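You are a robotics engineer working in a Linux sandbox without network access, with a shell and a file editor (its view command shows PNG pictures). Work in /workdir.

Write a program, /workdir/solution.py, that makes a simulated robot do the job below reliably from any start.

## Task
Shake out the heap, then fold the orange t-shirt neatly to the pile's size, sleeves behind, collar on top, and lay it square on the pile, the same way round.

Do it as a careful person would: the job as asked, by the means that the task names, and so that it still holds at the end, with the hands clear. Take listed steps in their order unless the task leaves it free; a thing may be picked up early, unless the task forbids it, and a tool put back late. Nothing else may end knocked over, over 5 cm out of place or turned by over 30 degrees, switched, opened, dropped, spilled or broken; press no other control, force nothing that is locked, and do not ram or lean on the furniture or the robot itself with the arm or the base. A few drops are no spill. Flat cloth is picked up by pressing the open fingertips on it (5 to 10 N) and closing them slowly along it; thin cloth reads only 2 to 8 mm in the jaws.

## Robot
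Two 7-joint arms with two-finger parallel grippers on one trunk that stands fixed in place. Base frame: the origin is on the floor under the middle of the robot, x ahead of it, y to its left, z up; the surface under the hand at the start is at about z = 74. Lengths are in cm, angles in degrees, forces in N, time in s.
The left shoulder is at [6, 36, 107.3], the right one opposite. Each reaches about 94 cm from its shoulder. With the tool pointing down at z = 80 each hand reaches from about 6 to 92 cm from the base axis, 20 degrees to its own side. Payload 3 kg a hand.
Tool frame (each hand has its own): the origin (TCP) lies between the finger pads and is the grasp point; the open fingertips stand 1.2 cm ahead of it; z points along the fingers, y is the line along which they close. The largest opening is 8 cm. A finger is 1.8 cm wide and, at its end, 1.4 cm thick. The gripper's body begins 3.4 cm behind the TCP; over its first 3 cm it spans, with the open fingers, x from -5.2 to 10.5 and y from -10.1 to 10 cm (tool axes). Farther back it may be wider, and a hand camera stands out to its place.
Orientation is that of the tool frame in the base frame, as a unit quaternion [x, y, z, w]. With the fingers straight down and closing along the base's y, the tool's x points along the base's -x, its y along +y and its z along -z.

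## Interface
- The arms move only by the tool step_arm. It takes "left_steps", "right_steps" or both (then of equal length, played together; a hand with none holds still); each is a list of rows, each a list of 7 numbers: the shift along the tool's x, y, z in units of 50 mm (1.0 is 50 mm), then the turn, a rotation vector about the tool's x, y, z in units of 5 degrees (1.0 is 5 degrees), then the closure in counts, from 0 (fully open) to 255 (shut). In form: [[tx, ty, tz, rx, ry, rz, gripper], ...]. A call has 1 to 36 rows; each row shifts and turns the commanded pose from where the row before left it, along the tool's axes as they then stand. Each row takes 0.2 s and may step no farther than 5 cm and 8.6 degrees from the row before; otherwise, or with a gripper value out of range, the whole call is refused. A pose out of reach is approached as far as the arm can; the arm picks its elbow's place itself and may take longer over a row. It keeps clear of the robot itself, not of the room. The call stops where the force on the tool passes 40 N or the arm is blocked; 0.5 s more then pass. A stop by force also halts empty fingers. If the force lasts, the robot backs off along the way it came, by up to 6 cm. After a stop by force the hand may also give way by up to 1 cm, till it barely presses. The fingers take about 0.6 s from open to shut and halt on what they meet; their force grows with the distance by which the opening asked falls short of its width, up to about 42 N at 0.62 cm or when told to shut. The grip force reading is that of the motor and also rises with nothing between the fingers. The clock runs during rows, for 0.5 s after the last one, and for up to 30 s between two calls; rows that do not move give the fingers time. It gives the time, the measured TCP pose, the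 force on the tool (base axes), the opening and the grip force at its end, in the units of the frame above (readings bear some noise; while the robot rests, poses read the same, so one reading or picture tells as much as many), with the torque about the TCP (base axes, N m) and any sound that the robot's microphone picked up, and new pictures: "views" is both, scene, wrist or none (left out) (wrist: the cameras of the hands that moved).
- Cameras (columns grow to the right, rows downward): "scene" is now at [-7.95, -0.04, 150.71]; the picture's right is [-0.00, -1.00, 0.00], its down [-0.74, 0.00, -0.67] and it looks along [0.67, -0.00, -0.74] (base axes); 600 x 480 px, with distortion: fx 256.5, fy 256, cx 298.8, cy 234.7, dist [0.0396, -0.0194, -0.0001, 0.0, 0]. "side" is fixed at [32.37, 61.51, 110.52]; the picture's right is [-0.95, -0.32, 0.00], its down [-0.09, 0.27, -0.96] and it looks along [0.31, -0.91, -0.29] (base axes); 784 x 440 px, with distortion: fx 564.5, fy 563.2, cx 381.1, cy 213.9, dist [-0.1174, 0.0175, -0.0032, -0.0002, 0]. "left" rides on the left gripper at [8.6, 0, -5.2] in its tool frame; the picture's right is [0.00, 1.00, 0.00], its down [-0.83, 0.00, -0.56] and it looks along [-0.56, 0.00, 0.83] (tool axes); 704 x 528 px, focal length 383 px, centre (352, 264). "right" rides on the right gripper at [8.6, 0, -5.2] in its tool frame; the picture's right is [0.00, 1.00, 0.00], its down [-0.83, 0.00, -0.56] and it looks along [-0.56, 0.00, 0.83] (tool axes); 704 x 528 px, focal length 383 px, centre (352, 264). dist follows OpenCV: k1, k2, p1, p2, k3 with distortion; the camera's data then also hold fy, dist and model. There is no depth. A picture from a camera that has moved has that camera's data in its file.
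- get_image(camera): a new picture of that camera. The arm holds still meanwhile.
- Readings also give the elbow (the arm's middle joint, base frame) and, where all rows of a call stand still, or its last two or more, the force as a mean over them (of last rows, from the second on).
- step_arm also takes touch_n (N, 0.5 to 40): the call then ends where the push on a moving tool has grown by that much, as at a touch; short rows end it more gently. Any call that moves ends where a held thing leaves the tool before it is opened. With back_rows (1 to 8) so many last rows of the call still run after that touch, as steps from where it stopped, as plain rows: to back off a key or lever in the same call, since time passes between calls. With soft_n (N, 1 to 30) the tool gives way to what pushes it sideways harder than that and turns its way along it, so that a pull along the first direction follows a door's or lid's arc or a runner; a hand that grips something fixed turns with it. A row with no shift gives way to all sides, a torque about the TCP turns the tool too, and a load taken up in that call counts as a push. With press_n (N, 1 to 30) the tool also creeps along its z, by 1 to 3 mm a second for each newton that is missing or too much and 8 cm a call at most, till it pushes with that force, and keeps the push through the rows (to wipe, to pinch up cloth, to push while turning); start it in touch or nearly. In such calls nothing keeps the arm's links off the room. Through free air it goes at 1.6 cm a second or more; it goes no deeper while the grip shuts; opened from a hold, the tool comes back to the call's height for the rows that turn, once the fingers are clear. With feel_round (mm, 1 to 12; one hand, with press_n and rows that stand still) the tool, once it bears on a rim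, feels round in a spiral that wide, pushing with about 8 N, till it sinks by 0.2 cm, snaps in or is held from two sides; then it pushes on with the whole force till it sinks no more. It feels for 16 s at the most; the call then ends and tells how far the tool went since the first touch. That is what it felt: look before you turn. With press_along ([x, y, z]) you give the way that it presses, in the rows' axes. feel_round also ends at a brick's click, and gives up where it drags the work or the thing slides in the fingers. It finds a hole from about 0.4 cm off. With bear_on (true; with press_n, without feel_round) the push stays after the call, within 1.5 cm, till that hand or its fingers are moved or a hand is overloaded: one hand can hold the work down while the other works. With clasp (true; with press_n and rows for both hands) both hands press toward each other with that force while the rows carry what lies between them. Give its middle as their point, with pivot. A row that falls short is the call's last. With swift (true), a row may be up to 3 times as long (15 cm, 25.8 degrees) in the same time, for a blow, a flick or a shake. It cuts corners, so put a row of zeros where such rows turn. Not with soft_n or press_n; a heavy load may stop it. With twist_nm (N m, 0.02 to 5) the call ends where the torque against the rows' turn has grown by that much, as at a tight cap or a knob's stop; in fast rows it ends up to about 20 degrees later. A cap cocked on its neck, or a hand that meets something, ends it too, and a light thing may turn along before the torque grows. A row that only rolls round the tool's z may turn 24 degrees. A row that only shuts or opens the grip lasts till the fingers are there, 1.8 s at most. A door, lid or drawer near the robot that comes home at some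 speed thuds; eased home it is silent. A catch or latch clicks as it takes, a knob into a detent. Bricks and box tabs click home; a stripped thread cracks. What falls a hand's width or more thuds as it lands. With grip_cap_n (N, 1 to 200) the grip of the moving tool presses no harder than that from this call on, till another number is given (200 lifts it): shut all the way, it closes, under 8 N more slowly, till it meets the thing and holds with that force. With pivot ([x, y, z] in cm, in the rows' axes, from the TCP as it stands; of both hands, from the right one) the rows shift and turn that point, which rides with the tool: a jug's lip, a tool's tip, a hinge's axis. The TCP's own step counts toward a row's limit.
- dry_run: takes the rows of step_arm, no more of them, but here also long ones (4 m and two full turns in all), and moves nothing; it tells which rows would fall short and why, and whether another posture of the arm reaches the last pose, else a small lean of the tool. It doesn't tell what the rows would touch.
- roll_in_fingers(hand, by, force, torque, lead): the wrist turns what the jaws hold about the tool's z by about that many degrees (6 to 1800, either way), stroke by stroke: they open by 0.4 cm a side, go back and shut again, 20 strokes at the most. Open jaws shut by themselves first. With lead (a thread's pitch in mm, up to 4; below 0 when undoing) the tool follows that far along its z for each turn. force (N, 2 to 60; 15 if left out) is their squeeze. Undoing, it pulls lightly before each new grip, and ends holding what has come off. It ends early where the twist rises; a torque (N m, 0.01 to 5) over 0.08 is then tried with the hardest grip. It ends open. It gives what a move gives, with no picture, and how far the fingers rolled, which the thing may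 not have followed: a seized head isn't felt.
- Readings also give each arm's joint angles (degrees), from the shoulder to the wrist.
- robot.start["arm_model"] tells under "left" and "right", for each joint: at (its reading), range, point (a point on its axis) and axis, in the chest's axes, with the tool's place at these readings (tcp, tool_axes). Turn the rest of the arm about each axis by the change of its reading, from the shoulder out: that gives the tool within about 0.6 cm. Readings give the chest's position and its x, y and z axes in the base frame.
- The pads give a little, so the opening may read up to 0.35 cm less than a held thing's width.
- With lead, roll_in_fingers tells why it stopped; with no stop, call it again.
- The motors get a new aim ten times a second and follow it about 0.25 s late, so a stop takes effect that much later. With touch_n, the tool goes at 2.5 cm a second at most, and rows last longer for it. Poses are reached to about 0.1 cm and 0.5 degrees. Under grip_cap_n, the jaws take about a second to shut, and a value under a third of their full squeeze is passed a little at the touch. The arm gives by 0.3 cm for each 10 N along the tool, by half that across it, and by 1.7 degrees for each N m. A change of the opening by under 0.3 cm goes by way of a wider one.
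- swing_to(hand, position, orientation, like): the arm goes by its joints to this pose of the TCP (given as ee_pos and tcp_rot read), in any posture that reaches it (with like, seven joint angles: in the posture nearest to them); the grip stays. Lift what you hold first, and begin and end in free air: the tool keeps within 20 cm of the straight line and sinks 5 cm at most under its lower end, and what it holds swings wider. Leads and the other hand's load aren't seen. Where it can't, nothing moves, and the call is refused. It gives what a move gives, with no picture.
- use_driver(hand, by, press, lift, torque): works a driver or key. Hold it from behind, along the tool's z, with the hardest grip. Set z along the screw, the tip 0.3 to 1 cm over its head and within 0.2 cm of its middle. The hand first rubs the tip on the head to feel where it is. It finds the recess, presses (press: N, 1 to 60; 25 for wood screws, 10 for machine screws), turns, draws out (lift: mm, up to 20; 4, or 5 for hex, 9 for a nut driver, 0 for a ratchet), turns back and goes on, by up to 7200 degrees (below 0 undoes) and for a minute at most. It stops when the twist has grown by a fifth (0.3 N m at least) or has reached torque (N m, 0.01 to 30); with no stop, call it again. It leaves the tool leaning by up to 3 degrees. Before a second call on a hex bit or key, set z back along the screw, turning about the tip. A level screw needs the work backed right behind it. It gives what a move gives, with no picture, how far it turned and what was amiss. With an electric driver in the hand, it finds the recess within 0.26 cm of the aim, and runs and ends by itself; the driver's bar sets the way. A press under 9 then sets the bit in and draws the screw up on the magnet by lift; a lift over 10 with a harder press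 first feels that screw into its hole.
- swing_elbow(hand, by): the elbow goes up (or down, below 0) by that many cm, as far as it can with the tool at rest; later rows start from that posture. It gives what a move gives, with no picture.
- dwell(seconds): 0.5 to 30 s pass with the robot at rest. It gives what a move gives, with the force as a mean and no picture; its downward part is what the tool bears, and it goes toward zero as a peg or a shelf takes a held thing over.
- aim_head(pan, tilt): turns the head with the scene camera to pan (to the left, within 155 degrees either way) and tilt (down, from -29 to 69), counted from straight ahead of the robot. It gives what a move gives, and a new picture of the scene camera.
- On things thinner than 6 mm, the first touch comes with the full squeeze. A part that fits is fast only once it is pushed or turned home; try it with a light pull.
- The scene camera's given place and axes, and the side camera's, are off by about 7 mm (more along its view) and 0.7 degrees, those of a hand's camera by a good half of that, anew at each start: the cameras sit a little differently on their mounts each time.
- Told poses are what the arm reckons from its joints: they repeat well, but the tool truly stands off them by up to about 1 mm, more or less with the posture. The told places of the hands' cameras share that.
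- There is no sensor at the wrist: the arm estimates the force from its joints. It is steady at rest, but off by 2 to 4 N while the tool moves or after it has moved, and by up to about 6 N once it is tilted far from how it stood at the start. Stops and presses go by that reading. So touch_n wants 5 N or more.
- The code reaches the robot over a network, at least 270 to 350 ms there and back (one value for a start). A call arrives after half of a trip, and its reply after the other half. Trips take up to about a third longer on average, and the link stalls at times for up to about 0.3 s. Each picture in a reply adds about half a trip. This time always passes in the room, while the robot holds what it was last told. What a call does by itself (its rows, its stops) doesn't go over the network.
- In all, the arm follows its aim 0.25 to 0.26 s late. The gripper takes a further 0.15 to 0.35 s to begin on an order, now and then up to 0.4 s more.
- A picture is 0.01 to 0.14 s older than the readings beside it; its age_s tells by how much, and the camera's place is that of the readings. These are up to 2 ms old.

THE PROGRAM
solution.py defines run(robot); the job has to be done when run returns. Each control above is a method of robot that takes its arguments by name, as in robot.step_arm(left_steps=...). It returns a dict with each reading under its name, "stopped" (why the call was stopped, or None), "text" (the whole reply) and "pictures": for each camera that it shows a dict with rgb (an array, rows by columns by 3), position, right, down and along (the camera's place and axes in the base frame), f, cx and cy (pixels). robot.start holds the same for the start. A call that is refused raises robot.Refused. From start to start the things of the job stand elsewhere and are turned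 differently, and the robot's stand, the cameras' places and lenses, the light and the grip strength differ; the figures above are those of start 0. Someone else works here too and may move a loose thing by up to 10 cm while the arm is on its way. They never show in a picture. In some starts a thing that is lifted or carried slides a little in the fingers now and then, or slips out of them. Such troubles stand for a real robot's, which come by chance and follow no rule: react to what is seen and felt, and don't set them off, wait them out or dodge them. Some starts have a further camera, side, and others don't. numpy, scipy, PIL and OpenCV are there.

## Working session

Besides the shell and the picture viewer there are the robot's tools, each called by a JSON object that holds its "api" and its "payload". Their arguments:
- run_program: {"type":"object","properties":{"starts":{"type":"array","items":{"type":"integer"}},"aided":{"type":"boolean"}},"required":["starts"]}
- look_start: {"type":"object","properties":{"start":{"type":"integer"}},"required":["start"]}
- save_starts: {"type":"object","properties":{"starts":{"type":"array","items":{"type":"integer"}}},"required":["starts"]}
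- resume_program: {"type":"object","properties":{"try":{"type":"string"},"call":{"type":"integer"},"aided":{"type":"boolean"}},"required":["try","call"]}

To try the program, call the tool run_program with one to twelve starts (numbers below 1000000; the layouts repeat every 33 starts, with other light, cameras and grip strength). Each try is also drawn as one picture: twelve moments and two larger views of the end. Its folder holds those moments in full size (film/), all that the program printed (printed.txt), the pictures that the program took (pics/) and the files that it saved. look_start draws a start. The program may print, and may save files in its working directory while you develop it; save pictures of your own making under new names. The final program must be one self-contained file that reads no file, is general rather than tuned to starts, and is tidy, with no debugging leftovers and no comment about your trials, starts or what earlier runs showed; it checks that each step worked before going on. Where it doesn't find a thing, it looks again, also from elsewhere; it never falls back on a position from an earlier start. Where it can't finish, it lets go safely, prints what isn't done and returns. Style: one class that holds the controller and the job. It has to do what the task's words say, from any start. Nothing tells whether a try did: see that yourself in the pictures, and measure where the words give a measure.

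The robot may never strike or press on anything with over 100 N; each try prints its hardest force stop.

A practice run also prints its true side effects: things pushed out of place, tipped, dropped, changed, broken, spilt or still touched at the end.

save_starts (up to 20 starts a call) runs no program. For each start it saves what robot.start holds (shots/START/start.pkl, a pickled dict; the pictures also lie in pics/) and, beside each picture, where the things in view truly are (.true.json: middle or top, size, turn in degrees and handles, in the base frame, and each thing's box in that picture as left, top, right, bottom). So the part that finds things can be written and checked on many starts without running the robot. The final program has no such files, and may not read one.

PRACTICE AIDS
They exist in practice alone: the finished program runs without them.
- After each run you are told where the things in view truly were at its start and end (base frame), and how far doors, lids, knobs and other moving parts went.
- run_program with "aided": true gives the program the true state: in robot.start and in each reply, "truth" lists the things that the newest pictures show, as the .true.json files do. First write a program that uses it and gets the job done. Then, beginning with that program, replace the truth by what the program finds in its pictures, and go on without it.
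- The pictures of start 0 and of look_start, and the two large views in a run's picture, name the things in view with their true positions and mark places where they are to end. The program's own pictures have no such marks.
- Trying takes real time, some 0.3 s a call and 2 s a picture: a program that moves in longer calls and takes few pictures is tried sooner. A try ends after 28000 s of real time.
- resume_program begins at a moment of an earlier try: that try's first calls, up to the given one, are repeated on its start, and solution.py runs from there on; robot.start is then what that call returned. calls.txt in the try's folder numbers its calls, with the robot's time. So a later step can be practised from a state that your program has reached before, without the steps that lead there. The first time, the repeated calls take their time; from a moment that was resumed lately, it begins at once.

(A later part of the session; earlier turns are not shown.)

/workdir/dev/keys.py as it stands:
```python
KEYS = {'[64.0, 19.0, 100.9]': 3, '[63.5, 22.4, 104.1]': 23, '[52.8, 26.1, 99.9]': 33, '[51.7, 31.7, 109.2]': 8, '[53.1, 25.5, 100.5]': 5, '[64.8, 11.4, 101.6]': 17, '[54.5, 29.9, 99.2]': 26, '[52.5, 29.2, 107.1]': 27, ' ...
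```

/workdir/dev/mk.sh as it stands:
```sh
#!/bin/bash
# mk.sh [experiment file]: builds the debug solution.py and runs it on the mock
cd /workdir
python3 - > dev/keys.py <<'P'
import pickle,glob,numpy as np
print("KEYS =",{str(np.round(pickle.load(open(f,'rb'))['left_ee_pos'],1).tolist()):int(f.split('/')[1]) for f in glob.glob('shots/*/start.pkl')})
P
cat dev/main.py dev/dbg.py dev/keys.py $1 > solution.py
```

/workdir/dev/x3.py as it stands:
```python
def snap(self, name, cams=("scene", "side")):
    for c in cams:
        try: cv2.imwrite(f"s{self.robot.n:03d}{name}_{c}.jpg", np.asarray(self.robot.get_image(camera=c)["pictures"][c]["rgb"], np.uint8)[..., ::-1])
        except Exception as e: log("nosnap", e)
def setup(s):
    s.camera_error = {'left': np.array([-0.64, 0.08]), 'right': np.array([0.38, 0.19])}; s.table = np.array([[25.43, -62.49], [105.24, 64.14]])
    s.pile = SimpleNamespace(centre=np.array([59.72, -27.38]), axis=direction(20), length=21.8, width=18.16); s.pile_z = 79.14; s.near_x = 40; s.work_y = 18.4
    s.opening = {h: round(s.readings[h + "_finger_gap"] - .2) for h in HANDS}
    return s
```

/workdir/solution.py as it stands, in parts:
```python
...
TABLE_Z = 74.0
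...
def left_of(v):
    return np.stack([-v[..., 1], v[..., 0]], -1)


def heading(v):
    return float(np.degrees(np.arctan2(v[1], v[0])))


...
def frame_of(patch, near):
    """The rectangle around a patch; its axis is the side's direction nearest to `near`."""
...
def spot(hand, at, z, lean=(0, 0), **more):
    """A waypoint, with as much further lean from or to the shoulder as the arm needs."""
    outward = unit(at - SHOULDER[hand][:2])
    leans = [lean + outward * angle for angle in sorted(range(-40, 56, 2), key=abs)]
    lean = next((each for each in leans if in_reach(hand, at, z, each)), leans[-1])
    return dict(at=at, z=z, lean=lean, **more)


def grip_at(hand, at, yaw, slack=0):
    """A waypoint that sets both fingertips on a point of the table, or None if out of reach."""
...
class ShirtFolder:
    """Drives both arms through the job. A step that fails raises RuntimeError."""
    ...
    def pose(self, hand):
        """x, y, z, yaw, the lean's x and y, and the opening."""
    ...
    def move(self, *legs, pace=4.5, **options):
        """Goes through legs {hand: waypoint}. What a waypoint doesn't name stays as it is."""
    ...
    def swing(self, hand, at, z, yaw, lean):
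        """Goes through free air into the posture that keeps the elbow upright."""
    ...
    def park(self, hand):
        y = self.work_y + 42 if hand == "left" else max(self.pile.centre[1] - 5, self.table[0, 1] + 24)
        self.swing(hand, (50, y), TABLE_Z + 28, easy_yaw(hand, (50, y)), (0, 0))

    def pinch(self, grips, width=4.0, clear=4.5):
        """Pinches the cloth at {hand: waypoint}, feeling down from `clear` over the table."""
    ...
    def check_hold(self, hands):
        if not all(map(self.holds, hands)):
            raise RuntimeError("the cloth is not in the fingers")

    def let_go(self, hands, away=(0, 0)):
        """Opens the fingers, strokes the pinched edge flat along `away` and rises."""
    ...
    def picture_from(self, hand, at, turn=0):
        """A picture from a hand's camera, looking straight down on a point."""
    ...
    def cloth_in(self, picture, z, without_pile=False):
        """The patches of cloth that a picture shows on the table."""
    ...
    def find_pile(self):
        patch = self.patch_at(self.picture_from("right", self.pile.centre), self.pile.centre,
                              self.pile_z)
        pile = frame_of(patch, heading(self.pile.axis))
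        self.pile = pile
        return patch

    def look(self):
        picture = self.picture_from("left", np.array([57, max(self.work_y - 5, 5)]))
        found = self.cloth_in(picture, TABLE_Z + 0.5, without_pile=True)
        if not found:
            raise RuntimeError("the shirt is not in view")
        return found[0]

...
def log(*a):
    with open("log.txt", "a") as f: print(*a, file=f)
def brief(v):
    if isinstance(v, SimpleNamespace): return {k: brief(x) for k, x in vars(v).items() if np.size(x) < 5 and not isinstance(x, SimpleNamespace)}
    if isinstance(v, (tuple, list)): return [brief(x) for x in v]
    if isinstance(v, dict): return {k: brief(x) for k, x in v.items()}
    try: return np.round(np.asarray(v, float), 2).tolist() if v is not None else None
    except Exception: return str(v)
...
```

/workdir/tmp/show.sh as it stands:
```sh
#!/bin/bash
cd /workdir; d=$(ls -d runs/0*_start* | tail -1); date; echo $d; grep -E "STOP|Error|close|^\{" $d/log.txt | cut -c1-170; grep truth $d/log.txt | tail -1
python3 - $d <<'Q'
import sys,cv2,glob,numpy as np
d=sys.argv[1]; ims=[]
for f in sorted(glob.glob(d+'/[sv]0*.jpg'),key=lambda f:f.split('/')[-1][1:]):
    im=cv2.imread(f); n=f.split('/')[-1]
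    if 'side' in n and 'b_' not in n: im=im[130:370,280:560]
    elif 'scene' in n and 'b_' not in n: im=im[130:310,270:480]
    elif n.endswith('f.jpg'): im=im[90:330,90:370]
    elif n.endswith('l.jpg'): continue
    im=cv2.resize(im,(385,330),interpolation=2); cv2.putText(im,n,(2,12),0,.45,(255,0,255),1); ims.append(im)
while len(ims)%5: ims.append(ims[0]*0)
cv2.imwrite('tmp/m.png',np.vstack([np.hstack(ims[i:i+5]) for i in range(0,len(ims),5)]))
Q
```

```bash
/workdir/tmp/show.sh
```

```text
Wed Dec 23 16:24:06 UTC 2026
runs/019_start3
{'centre': [48.71, 20.84], 'axis': [-0.03, 1.0], 'length': 23.07, 'width': 19.21, 'fill': 0.92}
#4 [38s t=491.1] pinch | r [49.0, 12.5, 76.1] F[0, 0, 3] g8.0/0 e[27, -18, 124] STOP row 6 (right hand): the force on the tool changed by as much as was a
#5 [62s t=495.1] close | r [49.0, 12.6, 76.0] F[1, 1, 8] g0.88/21 e[27, -18, 124] 
#6 [72s t=496.8] close | r [49.0, 12.6, 76.1] F[1, 2, 4] g0.87/21 e[27, -18, 124] 
      truth {'top_z': 85.0, 'own_corners': [[64.7, -23.3, 80.0], [65.6, -30.7, 79.4], [59.3, -22.7, 81.9], [59.8, -31.2, 80.6]], 'lies_open': 0.25, 'neck': [67.9, -23.7, 79.5]}
```

View /workdir/tmp/m.png

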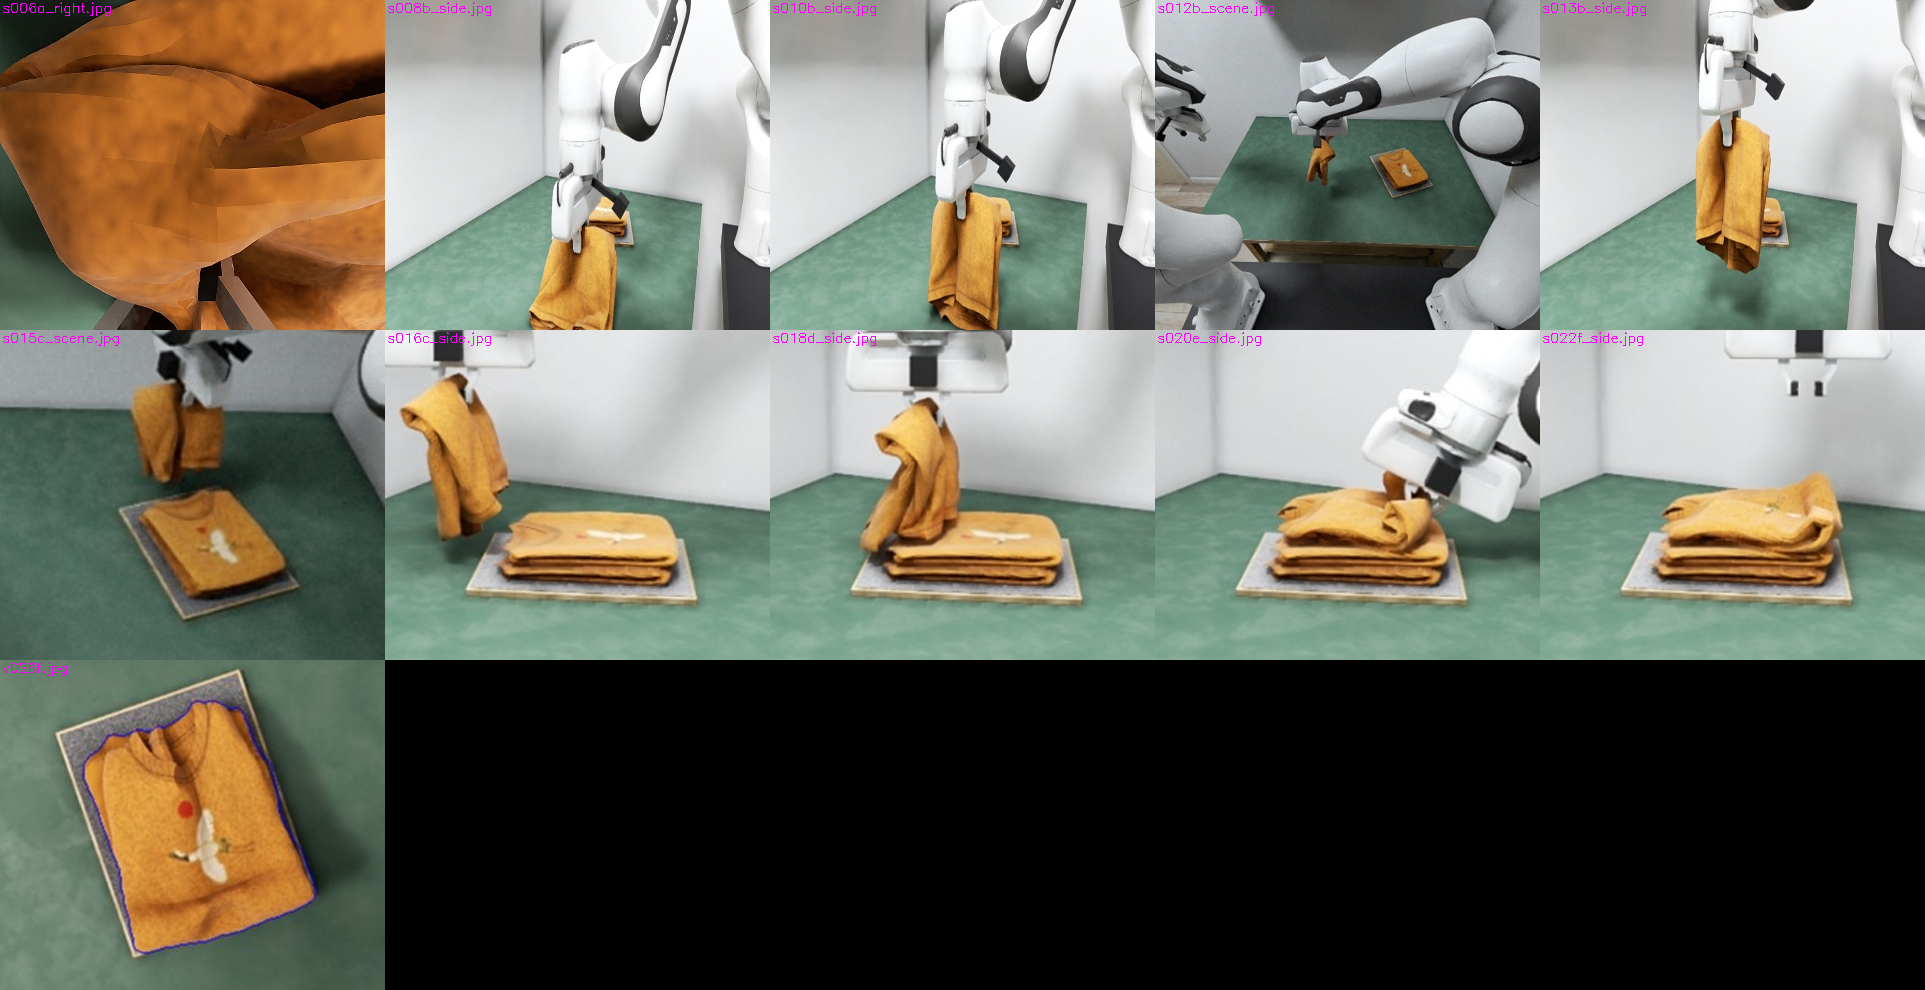

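```bash
cd /workdir
cat >> dev/x3.py <<'P'
R = lambda *a, **k: {"right": spot("right", *a, **k)}
def side_drag(self, packet, lift=10, inset=1.3, width=5, shift=-0.8):
    pile = self.pile; way = -left_of(pile.axis)
    off = np.array([shift, -(packet.width / 2 - inset)])
    grip = packet.centre + off @ np.array([packet.axis, left_of(packet.axis)])
    end = pile.centre + off @ np.array([pile.axis, left_of(pile.axis)]) - 1.0 * way
    self.pinch({"right": grip_at("right", grip, heading(packet.axis))}, width=width, clear=6)
    snap(self, "a", ["right"])
    self.move(R(grip + 2 * way, TABLE_Z + lift, yaw=heading(pile.axis)), R(end - 17 * way, TABLE_Z + lift, -15 * way), pace=2); snap(self, "c")
    self.move(R(end - 9 * way, TABLE_Z + lift - 1, -25 * way), pace=2); snap(self, "d")
    self.move(R(end, self.pile_z + 2.2, -30 * way), pace=2); snap(self, "e")
    self.check_hold(["right"])
    self.let_go(["right"], way); snap(self, "f")
    self.find_pile()
P
cat > dev/x4.py <<'P'
def experiment(robot, no):
    self = s = setup(ShirtFolder(robot)); s.opening["left"] = 8
    packet = frame_of(self.look(), 90); log(brief(packet))
    pile = self.pile
    self.park("left")
    self.move(R(packet.centre, TABLE_Z + 12, yaw=90, opening=8), R(packet.centre, TABLE_Z + 6))
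    self.move({"right": dict(z=TABLE_Z + 1)}, pace=0.5, touch_n=5)
    goal = pile.centre + 32 * left_of(pile.axis)
    self.move({"right": dict(at=goal, yaw=heading(pile.axis), rows=20)}, press_n=4)
    self.move({"right": dict(by=(0, 0, 15))})
    packet = frame_of(self.look(), heading(pile.axis)); log(brief(packet), goal)
    side_drag(self, packet)
P
sed -i "s/elif n.endswith('l.jpg'): continue/elif n.endswith('l.jpg'): im=im[140:420,100:440]/; s/im=im\[130:370,280:560\]/im=im[130:440,280:640]/; s/im=im\[130:310,270:480\]/im=im[150:340,240:460]/" tmp/show.sh
dev/mk.sh "dev/x3.py dev/x4.py"; python3 -c "import runpy; runpy.run_path('solution.py')"
```

```text
(no output)
```

{"api": "resume_program", "payload": {"try": "017_start3", "call": 146, "aided": true}}

```text
start 3: the program ran to its end; ended at 548 s after 31 calls; force stops 0; side effects: none; picture: runs/020_start3/film.png
truly, at the start (base frame, cm): orange painting t-shirt middle [64.0, -0.1, 76.2], its own corners (two of the hem, then the upper outer ends) [[59.4, -3.1, 74.3], [64.3, 0.6, 74.2], [68.1, -5.7, 74.1], [58.0, 10.7, 74.2]], the middle of its top edge [68.1, 4.1, 74.2], 22% lying open; folded orange t-shirt middle [59.7, -27.4, 78.1], turned -69.0 degrees; folded orange t-shirt middle [60.5, -26.6, 76.0], turned -72.0 degrees; shirt pile board middle [60.0, -26.8, 74.5], turned -70.0 degrees
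truly, at the end (base frame, cm): orange painting t-shirt middle [58.7, -26.5, 79.3], its own corners (two of the hem, then the upper outer ends) [[68.7, -28.5, 79.3], [66.2, -20.0, 78.6], [63.1, -30.5, 79.7], [59.7, -22.1, 78.9]], the middle of its top edge [68.7, -22.1, 79.3], 25% lying open; folded orange t-shirt middle [63.4, -34.6, 78.1], turned -58.0 degrees; folded orange t-shirt middle [61.7, -30.3, 76.0], turned -68.0 degrees; shirt pile board middle [60.0, -26.8, 74.5], turned -70.0 degrees
```

```bash
/workdir/tmp/show.sh
```

```text
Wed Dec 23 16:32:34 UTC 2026
runs/020_start3
{'centre': [48.71, 20.84], 'axis': [-0.03, 1.0], 'length': 23.07, 'width': 19.21, 'fill': 0.92}
#4 [44s t=491.7] experiment | r [48.7, 20.8, 76.5] F[-2, 1, 2] g7.99/0 e[28, -15, 119] STOP row 10 (right hand): the force on the tool changed by as much as was 
{'centre': [48.91, 2.73], 'axis': [0.92, 0.39], 'length': 23.52, 'width': 19.51, 'fill': 0.93} [48.77535541  2.69016387]
#12 [98s t=514.1] pinch | r [51.5, -5.2, 76.4] F[2, 1, 2] g4.99/0 e[28, -25, 129] STOP row 6 (right hand): the force on the tool changed by as much as was a
#13 [135s t=521.2] close | r [51.5, -5.1, 76.2] F[-1, 3, 7] g0.81/5 e[28, -25, 128] 
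#14 [145s t=522.8] close | r [51.5, -5.1, 76.3] F[1, 2, 4] g0.8/4 e[28, -25, 129] 
#15 [161s t=525.8] close | r [51.6, -5.0, 76.6] F[0, 1, 1] g0.47/31 e[28, -25, 129] 
      truth {'top_z': 83.8, 'own_corners': [[68.7, -28.5, 79.3], [66.2, -20.0, 78.6], [63.1, -30.5, 79.7], [59.7, -22.1, 78.9]], 'lies_open': 0.25, 'neck': [68.7, -22.1, 79.3]}
```

View /workdir/tmp/m.png

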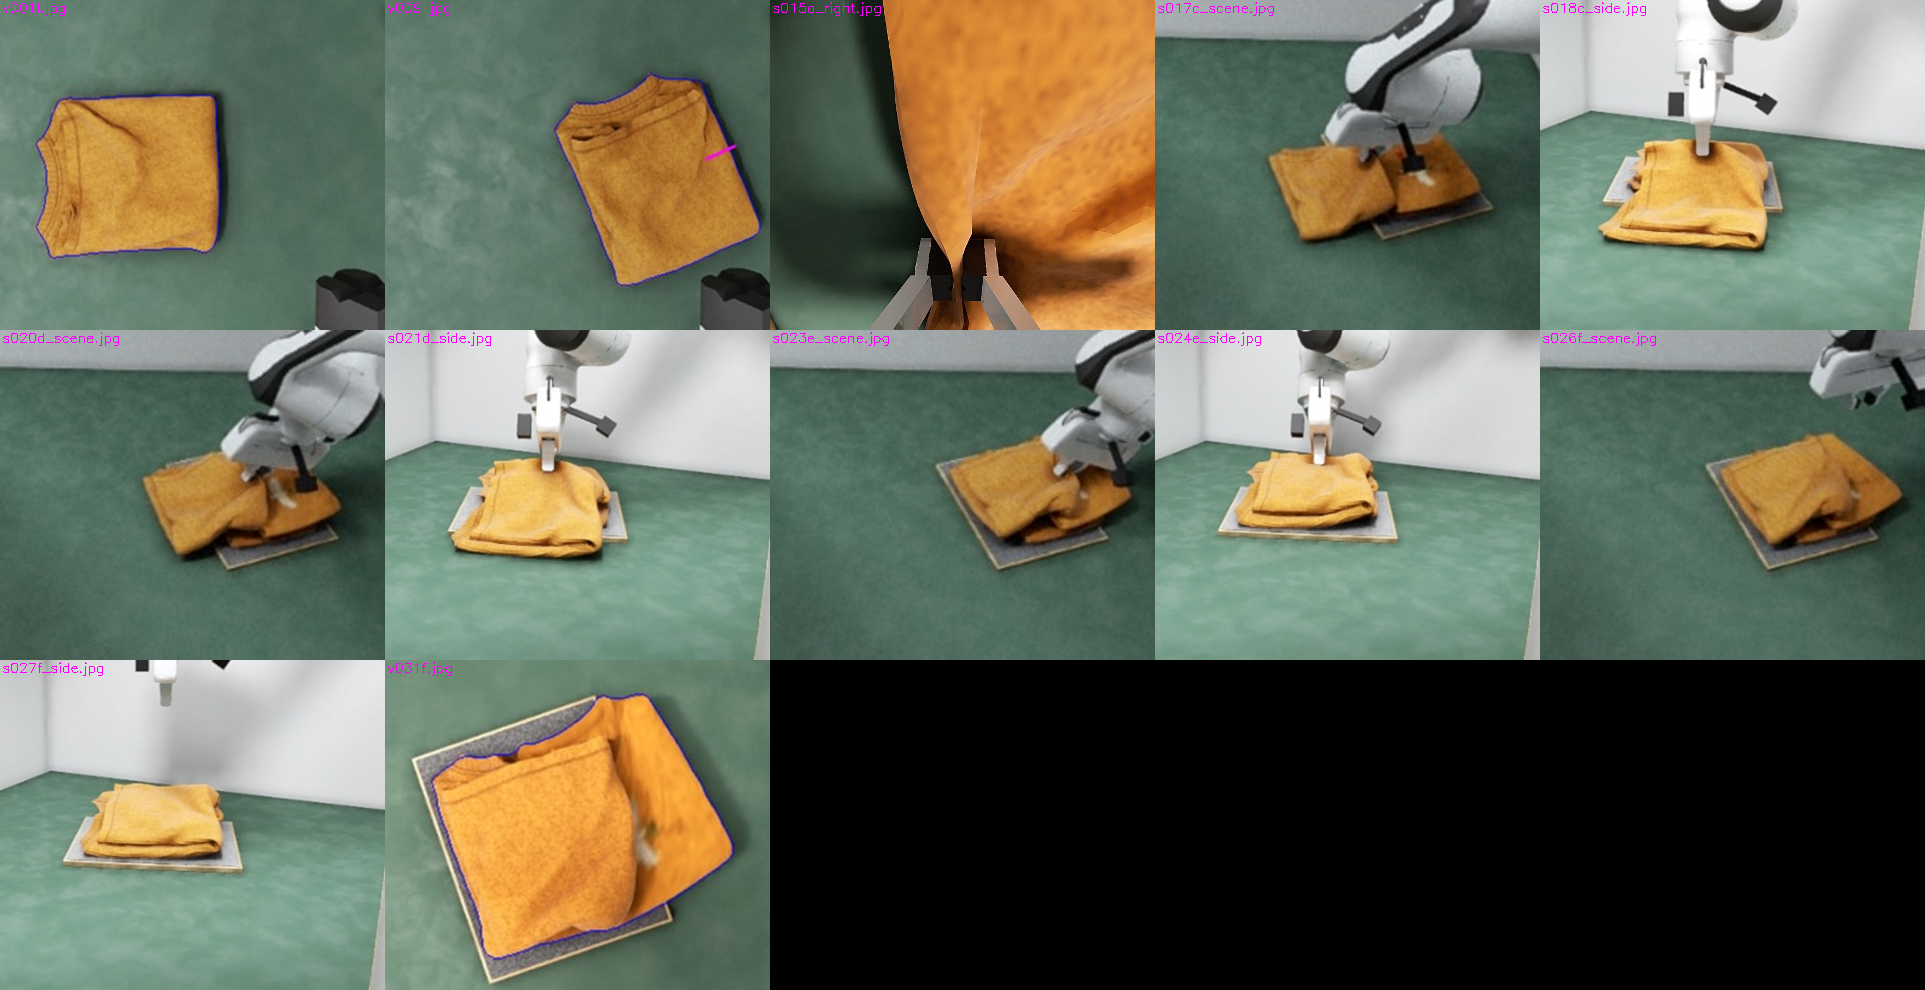

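```bash
cd /workdir; tail -5 runs/019_start3/calls.txt
cat > dev/x4.py <<'P'
def stroke(self, at, yaw, start=2.5, press=3):
    self.move({"right": dict(at=at, z=self.pile_z + 7, yaw=yaw, lean=(0, 0), opening=start)})
    self.move({"right": dict(z=self.pile_z + 1)}, pace=0.5, touch_n=5)
    self.move({"right": dict(opening=8, rows=6, by=(0, 0, -0.01))}, {"right": dict(rows=2)}, press_n=press)
    self.move({"right": dict(z=self.pile_z + 8)})
def experiment(robot, no):
    self = s = setup(ShirtFolder(robot)); s.opening["left"] = 8; s.opening["right"] = 8
    pile = self.pile
    def view():
        self.find_pile(); self.pile = pile; snap(self, "f", ["side"])
        self.swing("right", pile.centre, self.pile_z + 15, heading(pile.axis), (0, 0))
    view()
    stroke(self, pile.centre + 5.5 * pile.axis, heading(pile.axis)); view()
    stroke(self, pile.centre + 5.5 * pile.axis, heading(pile.axis), 4)
    stroke(self, pile.centre + 0 * pile.axis, heading(pile.axis), 4); view()
    stroke(self, pile.centre - 6.5 * pile.axis, heading(pile.axis) + 90, 1); view()
P
dev/mk.sh "dev/x3.py dev/x4.py"; python3 -c "import runpy; runpy.run_path('solution.py')"
```

```text
168 526.1 s step_arm
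169 526.5 s get_image
170 529.0 s step_arm
171 533.0 s swing_to
172 533.3 s get_image
```

{"api": "resume_program", "payload": {"try": "019_start3", "call": 171, "aided": true}}

```text
start 3: the program ran to its end; ended at 602 s after 31 calls; force stops 0; side effects: none; picture: runs/021_start3/film.png
truly, at the start (base frame, cm): orange painting t-shirt middle [64.0, -0.1, 76.2], its own corners (two of the hem, then the upper outer ends) [[59.4, -3.1, 74.3], [64.3, 0.6, 74.2], [68.1, -5.7, 74.1], [58.0, 10.7, 74.2]], the middle of its top edge [68.1, 4.1, 74.2], 22% lying open; folded orange t-shirt middle [59.7, -27.4, 78.1], turned -69.0 degrees; folded orange t-shirt middle [60.5, -26.6, 76.0], turned -72.0 degrees; shirt pile board middle [60.0, -26.8, 74.5], turned -70.0 degrees
truly, at the end (base frame, cm): orange painting t-shirt middle [56.9, -27.9, 80.5], its own corners (two of the hem, then the upper outer ends) [[64.3, -20.8, 79.6], [66.2, -30.9, 79.5], [58.7, -21.5, 81.1], [59.7, -31.0, 80.4]], the middle of its top edge [68.6, -23.7, 79.3], 28% lying open; folded orange t-shirt middle [59.7, -27.4, 78.1], turned -69.0 degrees; folded orange t-shirt middle [60.5, -26.6, 76.0], turned -72.0 degrees; shirt pile board middle [60.0, -26.8, 74.5], turned -70.0 degrees
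```

```bash
/workdir/tmp/show.sh; cd /workdir; grep -A1 "'right'}" runs/021_start3/log.txt | grep truth; grep stroke runs/021_start3/log.txt | cut -c1-100
```

```text
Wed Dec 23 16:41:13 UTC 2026
runs/021_start3
#5 [270s t=543.3] stroke | r [65.0, -25.4, 81.1] F[2, 0, 2] g2.54/0 e[29, -31, 130] STOP row 12 (right hand): the force on the tool changed by as much as was 
#13 [306s t=561.3] stroke | r [64.9, -25.5, 80.9] F[0, 0, 4] g4.0/0 e[29, -31, 130] STOP row 13 (right hand): the force on the tool changed by as much as was 
#17 [335s t=570.6] stroke | r [59.8, -27.3, 81.6] F[-1, 0, 2] g3.97/0 e[26, -32, 133] STOP row 12 (right hand): the force on the tool changed by as much as was 
#25 [369s t=590.2] stroke | r [53.8, -29.5, 81.4] F[1, 0, 2] g0.93/0 e[24, -34, 135] STOP row 13 (right hand): the force on the tool changed by as much as was 
      truth {'top_z': 84.4, 'own_corners': [[64.3, -20.8, 79.6], [66.2, -30.9, 79.5], [58.7, -21.5, 81.1], [59.7, -31.0, 80.4]], 'lies_open': 0.28, 'neck': [68.6, -23.7, 79.3]}
      truth {'top_z': 85.0, 'own_corners': [[64.7, -23.3, 80.0], [65.6, -30.7, 79.4], [59.3, -22.7, 81.9], [59.8, -31.2, 80.6]], 'lies_open': 0.25, 'neck': [67.9, -23.7, 79.5]}
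      truth {'top_z': 84.6, 'own_corners': [[64.3, -21.4, 79.6], [65.8, -31.0, 79.5], [58.9, -21.9, 81.6], [59.9, -31.2, 80.7]], 'lies_open': 0.27, 'neck': [68.5, -24.2, 79.3]}
      truth {'top_z': 84.4, 'own_corners': [[64.2, -20.8, 79.5], [66.2, -30.9, 79.5], [58.7, -21.5, 81.1], [59.7, -31.1, 80.3]], 'lies_open': 0.28, 'neck': [68.6, -23.8, 79.3]}
      truth {'top_z': 84.4, 'own_corners': [[64.3, -20.8, 79.6], [66.2, -30.9, 79.5], [58.7, -21.5, 81.1], [59.7, -31.0, 80.4]], 'lies_open': 0.28, 'neck': [68.6, -23.7, 79.3]}
#4 [257s t=539.9] stroke | r [64.9, -25.4, 86.1] F[1, 2, -1] g2.54/0 e[26, -31, 132] 
#5 [270s t=543.3] stroke | r [65.0, -25.4, 81.1] F[2, 0, 2] g2.54/0 e[29, -31, 130] STOP row 12 (rig
#6 [287s t=546.1] stroke | r [65.0, -25.5, 81.1] F[1, 0, 3] g7.94/0 e[29, -31, 130] 
#7 [293s t=547.5] stroke | r [64.9, -25.4, 87.1] F[1, 0, 0] g8.0/0 e[26, -32, 133] 
#12 [298s t=557.8] stroke | r [64.9, -25.5, 86.2] F[-1, 1, 1] g4.0/0 e[27, -31, 132] 
#13 [306s t=561.3] stroke | r [64.9, -25.5, 80.9] F[0, 0, 4] g4.0/0 e[29, -31, 130] STOP row 13 (rig
#14 [320s t=564.4] stroke | r [65.0, -25.5, 81.0] F[0, -1, 2] g7.89/0 e[29, -31, 130] 
#15 [325s t=565.6] stroke | r [64.8, -25.5, 87.0] F[1, 0, -1] g7.97/0 e[26, -32, 133] 
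#16 [326s t=567.4] stroke | r [59.8, -27.4, 86.2] F[1, -1, 0] g3.97/0 e[24, -32, 135] 
#17 [335s t=570.6] stroke | r [59.8, -27.3, 81.6] F[-1, 0, 2] g3.97/0 e[26, -32, 133] STOP row 12 (r
#18 [349s t=573.5] stroke | r [59.8, -27.4, 81.6] F[1, -1, 3] g7.91/0 e[26, -32, 133] 
#19 [355s t=574.8] stroke | r [59.7, -27.4, 87.0] F[0, 1, -1] g7.95/0 e[23, -33, 135] 
#24 [361s t=586.9] stroke | r [53.7, -29.6, 86.2] F[0, 1, 1] g0.93/0 e[20, -34, 137] 
#25 [369s t=590.2] stroke | r [53.8, -29.5, 81.4] F[1, 0, 2] g0.93/0 e[24, -34, 135] STOP row 13 (ri
#26 [387s t=593.9] stroke | r [53.6, -29.6, 81.2] F[-1, -2, 4] g7.96/0 e[24, -34, 135] 
#27 [392s t=595.2] stroke | r [53.7, -29.5, 87.0] F[0, 2, -2] g8.0/0 e[19, -34, 137] 
```

View /workdir/tmp/m.png

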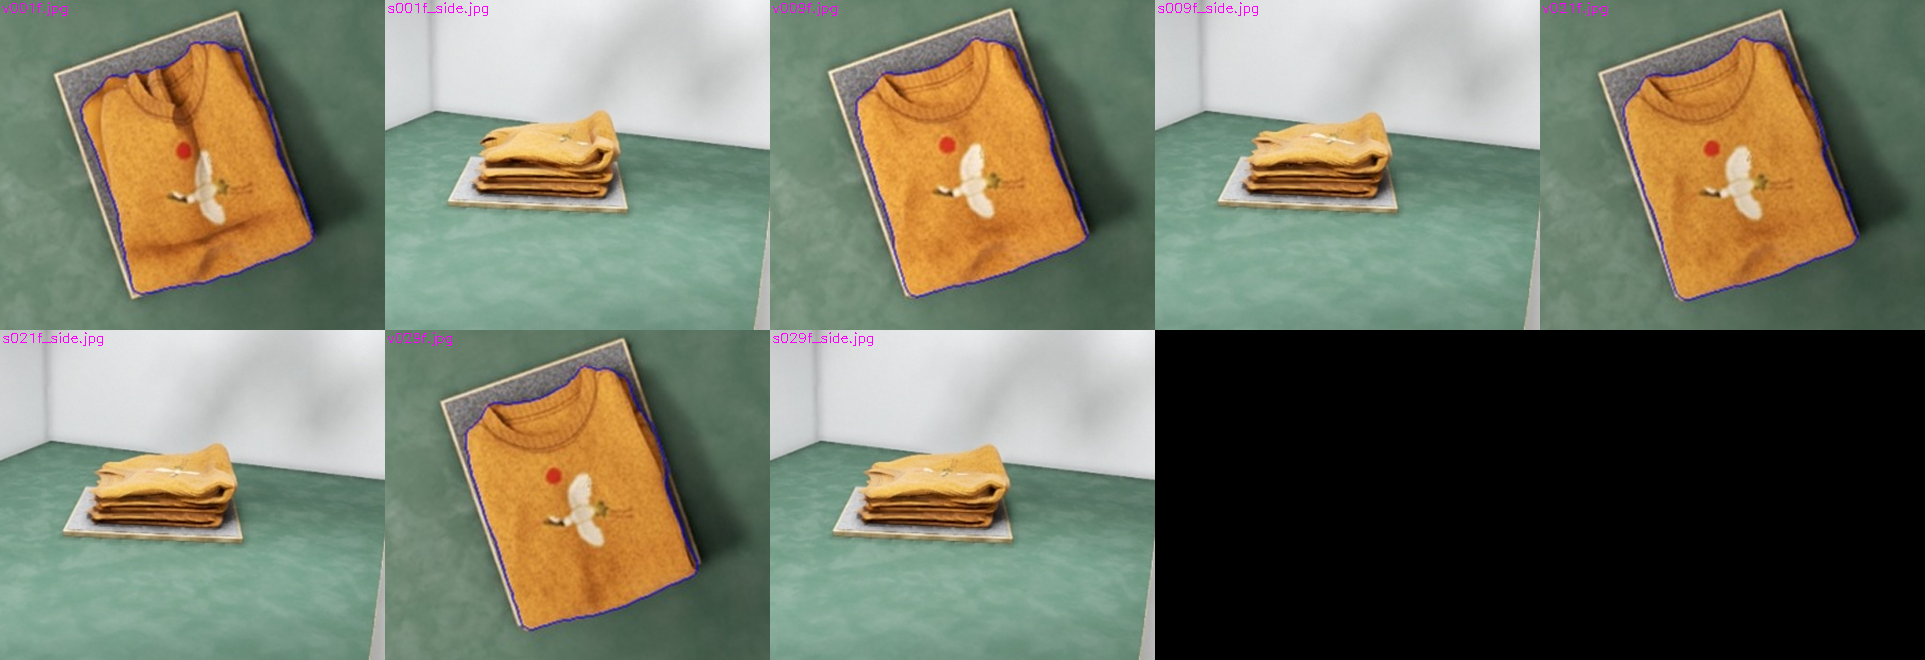

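```bash
cd /workdir; grep truth runs/020_start3/log.txt | head -2
cat >> dev/x3.py <<'P'
def stroke(self, at, yaw, start=2.5, press=3):
    self.move({"right": dict(at=at, z=self.pile_z + 7, yaw=yaw, lean=(0, 0), opening=start)})
    self.move({"right": dict(z=self.pile_z + 1)}, pace=0.5, touch_n=5)
    self.move({"right": dict(opening=8, rows=6, by=(0, 0, -0.01))}, {"right": dict(rows=2)}, press_n=press)
    self.move({"right": dict(z=self.pile_z + 8)})
def view(self):
    pile = self.pile
    self.find_pile(); self.pile = pile; snap(self, "f", ["side"])
    self.swing("right", pile.centre, self.pile_z + 15, heading(pile.axis), (0, 0))
P
cat > dev/x4.py <<'P'
def experiment(robot, no):
    self = s = setup(ShirtFolder(robot)); s.opening["left"] = 8
    packet = frame_of(self.look(), 90); log(brief(packet))
    pile = self.pile; way = pile.axis
    grip = packet.centre - (packet.length / 2 - 1.3) * packet.axis
    self.pinch({"right": dict(at=grip, yaw=heading(packet.axis) - 90, lean=6 * packet.axis)}, width=7, clear=6)
    snap(self, "a", ["right"])
    yaw = heading(way) + 90; L = packet.length - 2
    end = pile.centre - (packet.length / 2 - 3) * way
    self.move(R(grip - 5 * packet.axis, TABLE_Z + 12, -15 * packet.axis), R(grip - 12 * packet.axis, self.pile_z + L + 3, -15 * packet.axis), pace=2.5); snap(self, "b")
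    self.check_hold(["right"])
    self.move(R(end + (L + 5) * way, self.pile_z + L + 3, 15 * way, yaw=yaw), R(end + (L + 5) * way, self.pile_z + L - 3, 15 * way), pace=3); snap(self, "c")
    self.move(R(end + (L - 7) * way, self.pile_z + L - 7, 20 * way), pace=2); snap(self, "d", ["side"])
    self.move(R(end + 5 * way, self.pile_z + 7, 22 * way), R(end, self.pile_z + 2.4, 22 * way), pace=2); snap(self, "e", ["side"])
    self.check_hold(["right"])
    self.let_go(["right"], -way); view(self)
    stroke(self, pile.centre + 5.5 * way, heading(way))
    stroke(self, pile.centre + 2 * way, heading(way), 4)
    stroke(self, pile.centre - 9 * way, heading(way), 5, 8); view(self)
P
sed -i "s/im=im\[130:440,280:640\]/im=im[150:380,300:570]/; s/im=im\[150:340,240:460\]/im=im[130:310,270:480]/" tmp/show.sh
dev/mk.sh "dev/x3.py dev/x4.py"; python3 -c "import runpy; runpy.run_path('solution.py')"
```

```text
      truth {'top_z': 78.5, 'own_corners': [[52.3, 29.6, 74.7], [44.3, 28.4, 75.7], [54.4, 23.0, 74.5], [45.4, 21.8, 75.8]], 'lies_open': 0.27, 'neck': [47.3, 31.1, 74.2]}
      truth {'top_z': 78.1, 'own_corners': [[58.3, 2.5, 74.7], [54.6, 9.6, 75.6], [53.0, -1.8, 74.5], [48.8, 6.7, 75.5]], 'lies_open': 0.28, 'neck': [58.0, 7.7, 74.2]}
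```

{"api": "resume_program", "payload": {"try": "017_start3", "call": 146, "aided": true}}

```text
start 3: the program ran to its end; ended at 572 s after 40 calls; force stops 0; side effects: none; picture: runs/022_start3/film.png
truly, at the start (base frame, cm): orange painting t-shirt middle [64.0, -0.1, 76.2], its own corners (two of the hem, then the upper outer ends) [[59.4, -3.1, 74.3], [64.3, 0.6, 74.2], [68.1, -5.7, 74.1], [58.0, 10.7, 74.2]], the middle of its top edge [68.1, 4.1, 74.2], 22% lying open; folded orange t-shirt middle [59.7, -27.4, 78.1], turned -69.0 degrees; folded orange t-shirt middle [60.5, -26.6, 76.0], turned -72.0 degrees; shirt pile board middle [60.0, -26.8, 74.5], turned -70.0 degrees
truly, at the end (base frame, cm): orange painting t-shirt middle [62.2, -26.8, 80.7], its own corners (two of the hem, then the upper outer ends) [[69.0, -19.3, 79.1], [70.3, -27.2, 79.3], [66.4, -19.9, 81.4], [68.1, -29.1, 79.9]], the middle of its top edge [71.7, -25.0, 78.6], 24% lying open; folded orange t-shirt middle [59.7, -27.4, 78.1], turned -69.0 degrees; folded orange t-shirt middle [60.5, -26.6, 76.0], turned -72.0 degrees; shirt pile board middle [60.0, -26.8, 74.5], turned -70.0 degrees
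```

```bash
/workdir/tmp/show.sh; cd /workdir; grep -A1 "'right'}" runs/022_start3/log.txt | grep truth
```

```text
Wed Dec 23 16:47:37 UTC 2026
runs/022_start3
{'centre': [48.71, 20.84], 'axis': [-0.03, 1.0], 'length': 23.07, 'width': 19.21, 'fill': 0.92}
#4 [30s t=491.2] pinch | r [49.0, 10.4, 75.8] F[0, 0, 1] g7.0/0 e[27, -19, 125] STOP row 6 (right hand): the force on the tool changed by as much as was a
#5 [62s t=499.2] close | r [49.0, 10.6, 75.5] F[-1, 0, 7] g0.71/9 e[27, -19, 125] 
#6 [69s t=500.9] close | r [49.0, 10.6, 75.5] F[1, 0, 5] g0.63/6 e[27, -19, 125] 
#7 [79s t=503.6] close | r [49.0, 10.5, 75.6] F[-1, 1, 2] g0.37/33 e[27, -19, 125] 
#26 [169s t=540.5] stroke | r [64.9, -25.4, 82.2] F[1, 2, 4] g2.55/1 e[28, -31, 130] STOP row 11 (right hand): the force on the tool changed by as much as was 
#30 [202s t=549.2] stroke | r [61.6, -26.6, 81.7] F[0, -1, 3] g3.99/0 e[27, -31, 132] STOP row 12 (right hand): the force on the tool changed by as much as was 
#34 [237s t=559.1] stroke | r [51.3, -30.5, 80.8] F[1, -1, 3] g5.0/0 e[23, -33, 135] STOP row 12 (right hand): the force on the tool changed by as much as was 
      truth {'top_z': 84.0, 'own_corners': [[69.0, -19.3, 79.1], [70.3, -27.2, 79.3], [66.4, -19.9, 81.4], [68.1, -29.1, 79.9]], 'lies_open': 0.24, 'neck': [71.7, -25.0, 78.6]}
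      truth {'top_z': 78.2, 'own_corners': [[52.5, 28.9, 74.7], [44.0, 27.1, 75.8], [54.4, 22.7, 74.5], [45.3, 21.0, 76.0]], 'lies_open': 0.27, 'neck': [47.3, 30.7, 74.2]}
      truth {'top_z': 84.7, 'own_corners': [[69.0, -19.3, 79.0], [70.3, -27.1, 79.3], [66.4, -20.1, 82.2], [68.0, -29.0, 80.0]], 'lies_open': 0.22, 'neck': [71.7, -24.9, 78.6]}
      truth {'top_z': 84.0, 'own_corners': [[69.0, -19.3, 79.1], [70.3, -27.2, 79.3], [66.4, -19.9, 81.4], [68.1, -29.1, 79.9]], 'lies_open': 0.24, 'neck': [71.7, -25.0, 78.6]}
```

View /workdir/tmp/m.png

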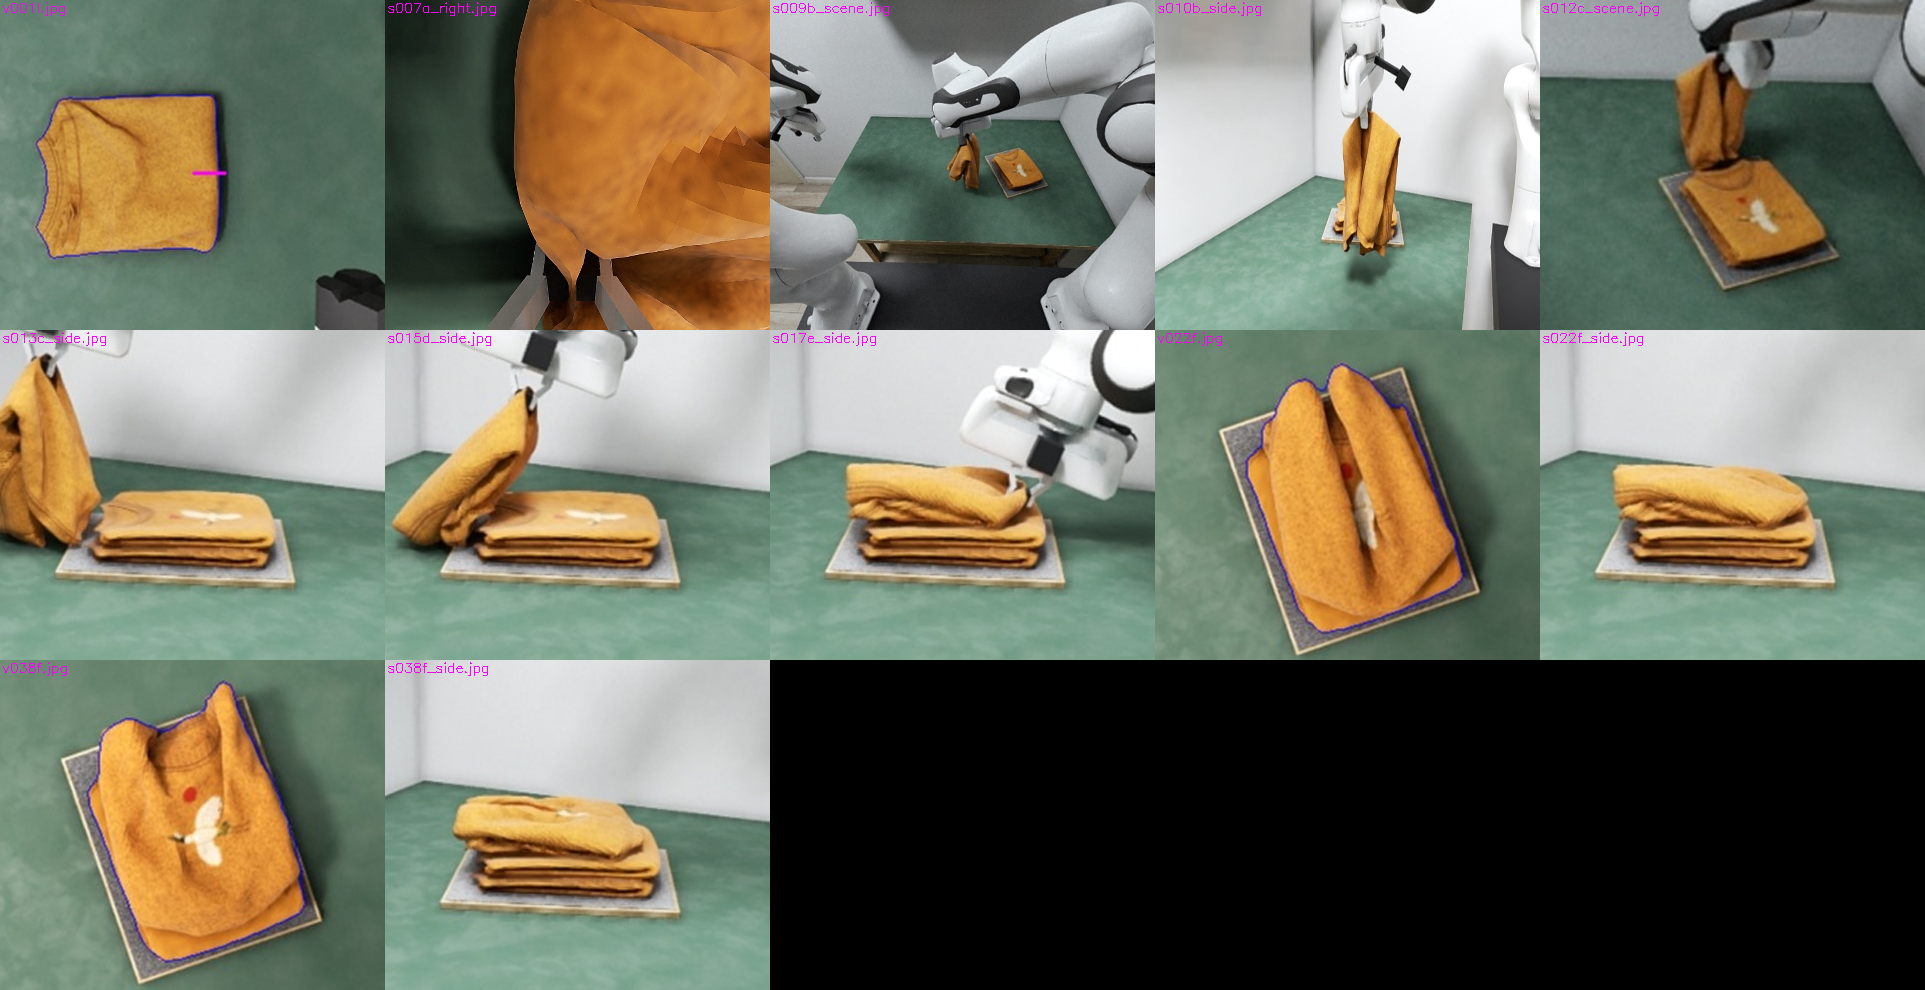

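```bash
cd /workdir
cat > dev/x4.py <<'P'
def experiment(robot, no):
    self = s = setup(ShirtFolder(robot)); s.opening["left"] = 8
    packet = frame_of(self.look(), 90); log(brief(packet))
    pile = self.pile; way = pile.axis
    self.park("left")
    at = packet.centre - 3 * packet.axis
    self.move(R(at, TABLE_Z + 12, yaw=90, opening=8), R(at, TABLE_Z + 6))
    self.move({"right": dict(z=TABLE_Z + 1)}, pace=0.5, touch_n=5)
    z = self.pose("right")[2]
    self.move(R(pile.centre + 25 * way + 22 * left_of(way), z, yaw=heading(way)), R(pile.centre + 25 * way, z), pace=1.8, press_n=4)
    self.move({"right": dict(by=(0, 0, 15))})
    packet = frame_of(self.cloth_in(self.picture_from("right", pile.centre + 12 * way), TABLE_Z + 1, True)[0], heading(way)); log(brief(packet), pile.centre + 28 * way)
    grip = packet.centre - (packet.length / 2 - 2.2) * packet.axis
    self.pinch({"right": dict(at=grip, yaw=heading(packet.axis) + 90, lean=(0, 0))}, width=5, clear=6.5)
    snap(self, "a", ["right", "side"])
    end = pile.centre - (packet.length / 2 - 1.5) * way
    self.move(R(grip, TABLE_Z + 12), R(end + 18 * way, TABLE_Z + 12, 15 * way), pace=2); snap(self, "c")
    self.move(R(end + 9 * way, TABLE_Z + 11, 22 * way), pace=2); snap(self, "d", ["side"])
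    self.move(R(end, self.pile_z + 2.4, 22 * way), pace=2); snap(self, "e", ["side"])
    self.check_hold(["right"])
    self.let_go(["right"], -way); view(self)
    stroke(self, pile.centre - 9 * way, heading(way), 5, 8); view(self)
P
sed -i "s/im=im\[150:380,300:570\]/im=im[130:400,200:570]/" tmp/show.sh
dev/mk.sh "dev/x3.py dev/x4.py"; python3 -c "import runpy; runpy.run_path('solution.py')"
```

```text
(no output)
```

{"api": "resume_program", "payload": {"try": "017_start3", "call": 146, "aided": true}}

```text
start 3: the program ran to its end; ended at 572 s after 36 calls; force stops 0; side effects: none; picture: runs/023_start3/film.png
truly, at the start (base frame, cm): orange painting t-shirt middle [64.0, -0.1, 76.2], its own corners (two of the hem, then the upper outer ends) [[59.4, -3.1, 74.3], [64.3, 0.6, 74.2], [68.1, -5.7, 74.1], [58.0, 10.7, 74.2]], the middle of its top edge [68.1, 4.1, 74.2], 22% lying open; folded orange t-shirt middle [59.7, -27.4, 78.1], turned -69.0 degrees; folded orange t-shirt middle [60.5, -26.6, 76.0], turned -72.0 degrees; shirt pile board middle [60.0, -26.8, 74.5], turned -70.0 degrees
truly, at the end (base frame, cm): orange painting t-shirt middle [56.4, -27.5, 80.1], its own corners (two of the hem, then the upper outer ends) [[67.0, -26.8, 79.8], [62.1, -20.0, 80.5], [62.5, -30.6, 79.7], [56.7, -22.7, 80.9]], the middle of its top edge [66.5, -20.5, 79.3], 29% lying open; folded orange t-shirt middle [59.7, -27.4, 78.1], turned -69.0 degrees; folded orange t-shirt middle [60.5, -26.6, 76.0], turned -72.0 degrees; shirt pile board middle [60.0, -26.8, 74.5], turned -70.0 degrees
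```

```bash
/workdir/tmp/show.sh; cd /workdir; grep -A1 "'right'}" runs/023_start3/log.txt | grep truth
```

```text
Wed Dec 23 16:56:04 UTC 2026
runs/023_start3
{'centre': [48.71, 20.84], 'axis': [-0.03, 1.0], 'length': 23.07, 'width': 19.21, 'fill': 0.92}
#4 [39s t=491.6] experiment | r [48.7, 17.8, 76.4] F[-2, 0, 2] g8.0/0 e[28, -16, 121] STOP row 10 (right hand): the force on the tool changed by as much as was 
{'centre': [85.63, -16.47], 'axis': [0.88, 0.47], 'length': 22.52, 'width': 19.8, 'fill': 0.91} [ 86.03139338 -17.80343599]
#10 [88s t=511.1] pinch | r [77.6, -20.7, 76.1] F[1, 0, 2] g5.0/0 e[37, -33, 117] STOP row 6 (right hand): the force on the tool changed by as much as was a
#11 [123s t=518.7] close | r [77.7, -20.6, 76.0] F[2, 2, 7] g0.84/10 e[37, -33, 117] 
#12 [130s t=520.4] close | r [77.7, -20.6, 76.0] F[2, 3, 7] g0.83/10 e[37, -33, 117] 
#13 [141s t=523.2] close | r [77.8, -20.6, 76.1] F[2, 1, 0] g0.66/14 e[37, -33, 117] 
#30 [245s t=559.7] stroke | r [51.3, -30.3, 81.3] F[1, -1, 5] g5.0/0 e[22, -33, 135] STOP row 13 (right hand): the force on the tool changed by as much as was 
      truth {'top_z': 83.3, 'own_corners': [[67.0, -26.8, 79.8], [62.1, -20.0, 80.5], [62.5, -30.6, 79.7], [56.7, -22.7, 80.9]], 'lies_open': 0.29, 'neck': [66.5, -20.5, 79.3]}
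      truth {'top_z': 77.9, 'own_corners': [[94.8, -15.7, 74.7], [90.2, -9.2, 75.7], [90.0, -20.4, 74.5], [84.8, -12.7, 75.8]], 'lies_open': 0.28, 'neck': [93.9, -10.4, 74.2]}
      truth {'top_z': 77.9, 'own_corners': [[93.6, -16.3, 74.7], [89.0, -9.9, 75.7], [88.7, -21.0, 74.5], [83.4, -13.4, 75.8]], 'lies_open': 0.26, 'neck': [92.7, -11.0, 74.2]}
      truth {'top_z': 83.3, 'own_corners': [[67.1, -26.8, 79.8], [62.4, -20.0, 80.5], [62.5, -30.6, 79.7], [56.6, -22.9, 80.9]], 'lies_open': 0.28, 'neck': [66.5, -20.5, 79.3]}
      truth {'top_z': 83.3, 'own_corners': [[67.0, -26.8, 79.8], [62.1, -20.0, 80.5], [62.5, -30.6, 79.7], [56.7, -22.7, 80.9]], 'lies_open': 0.29, 'neck': [66.5, -20.5, 79.3]}
```

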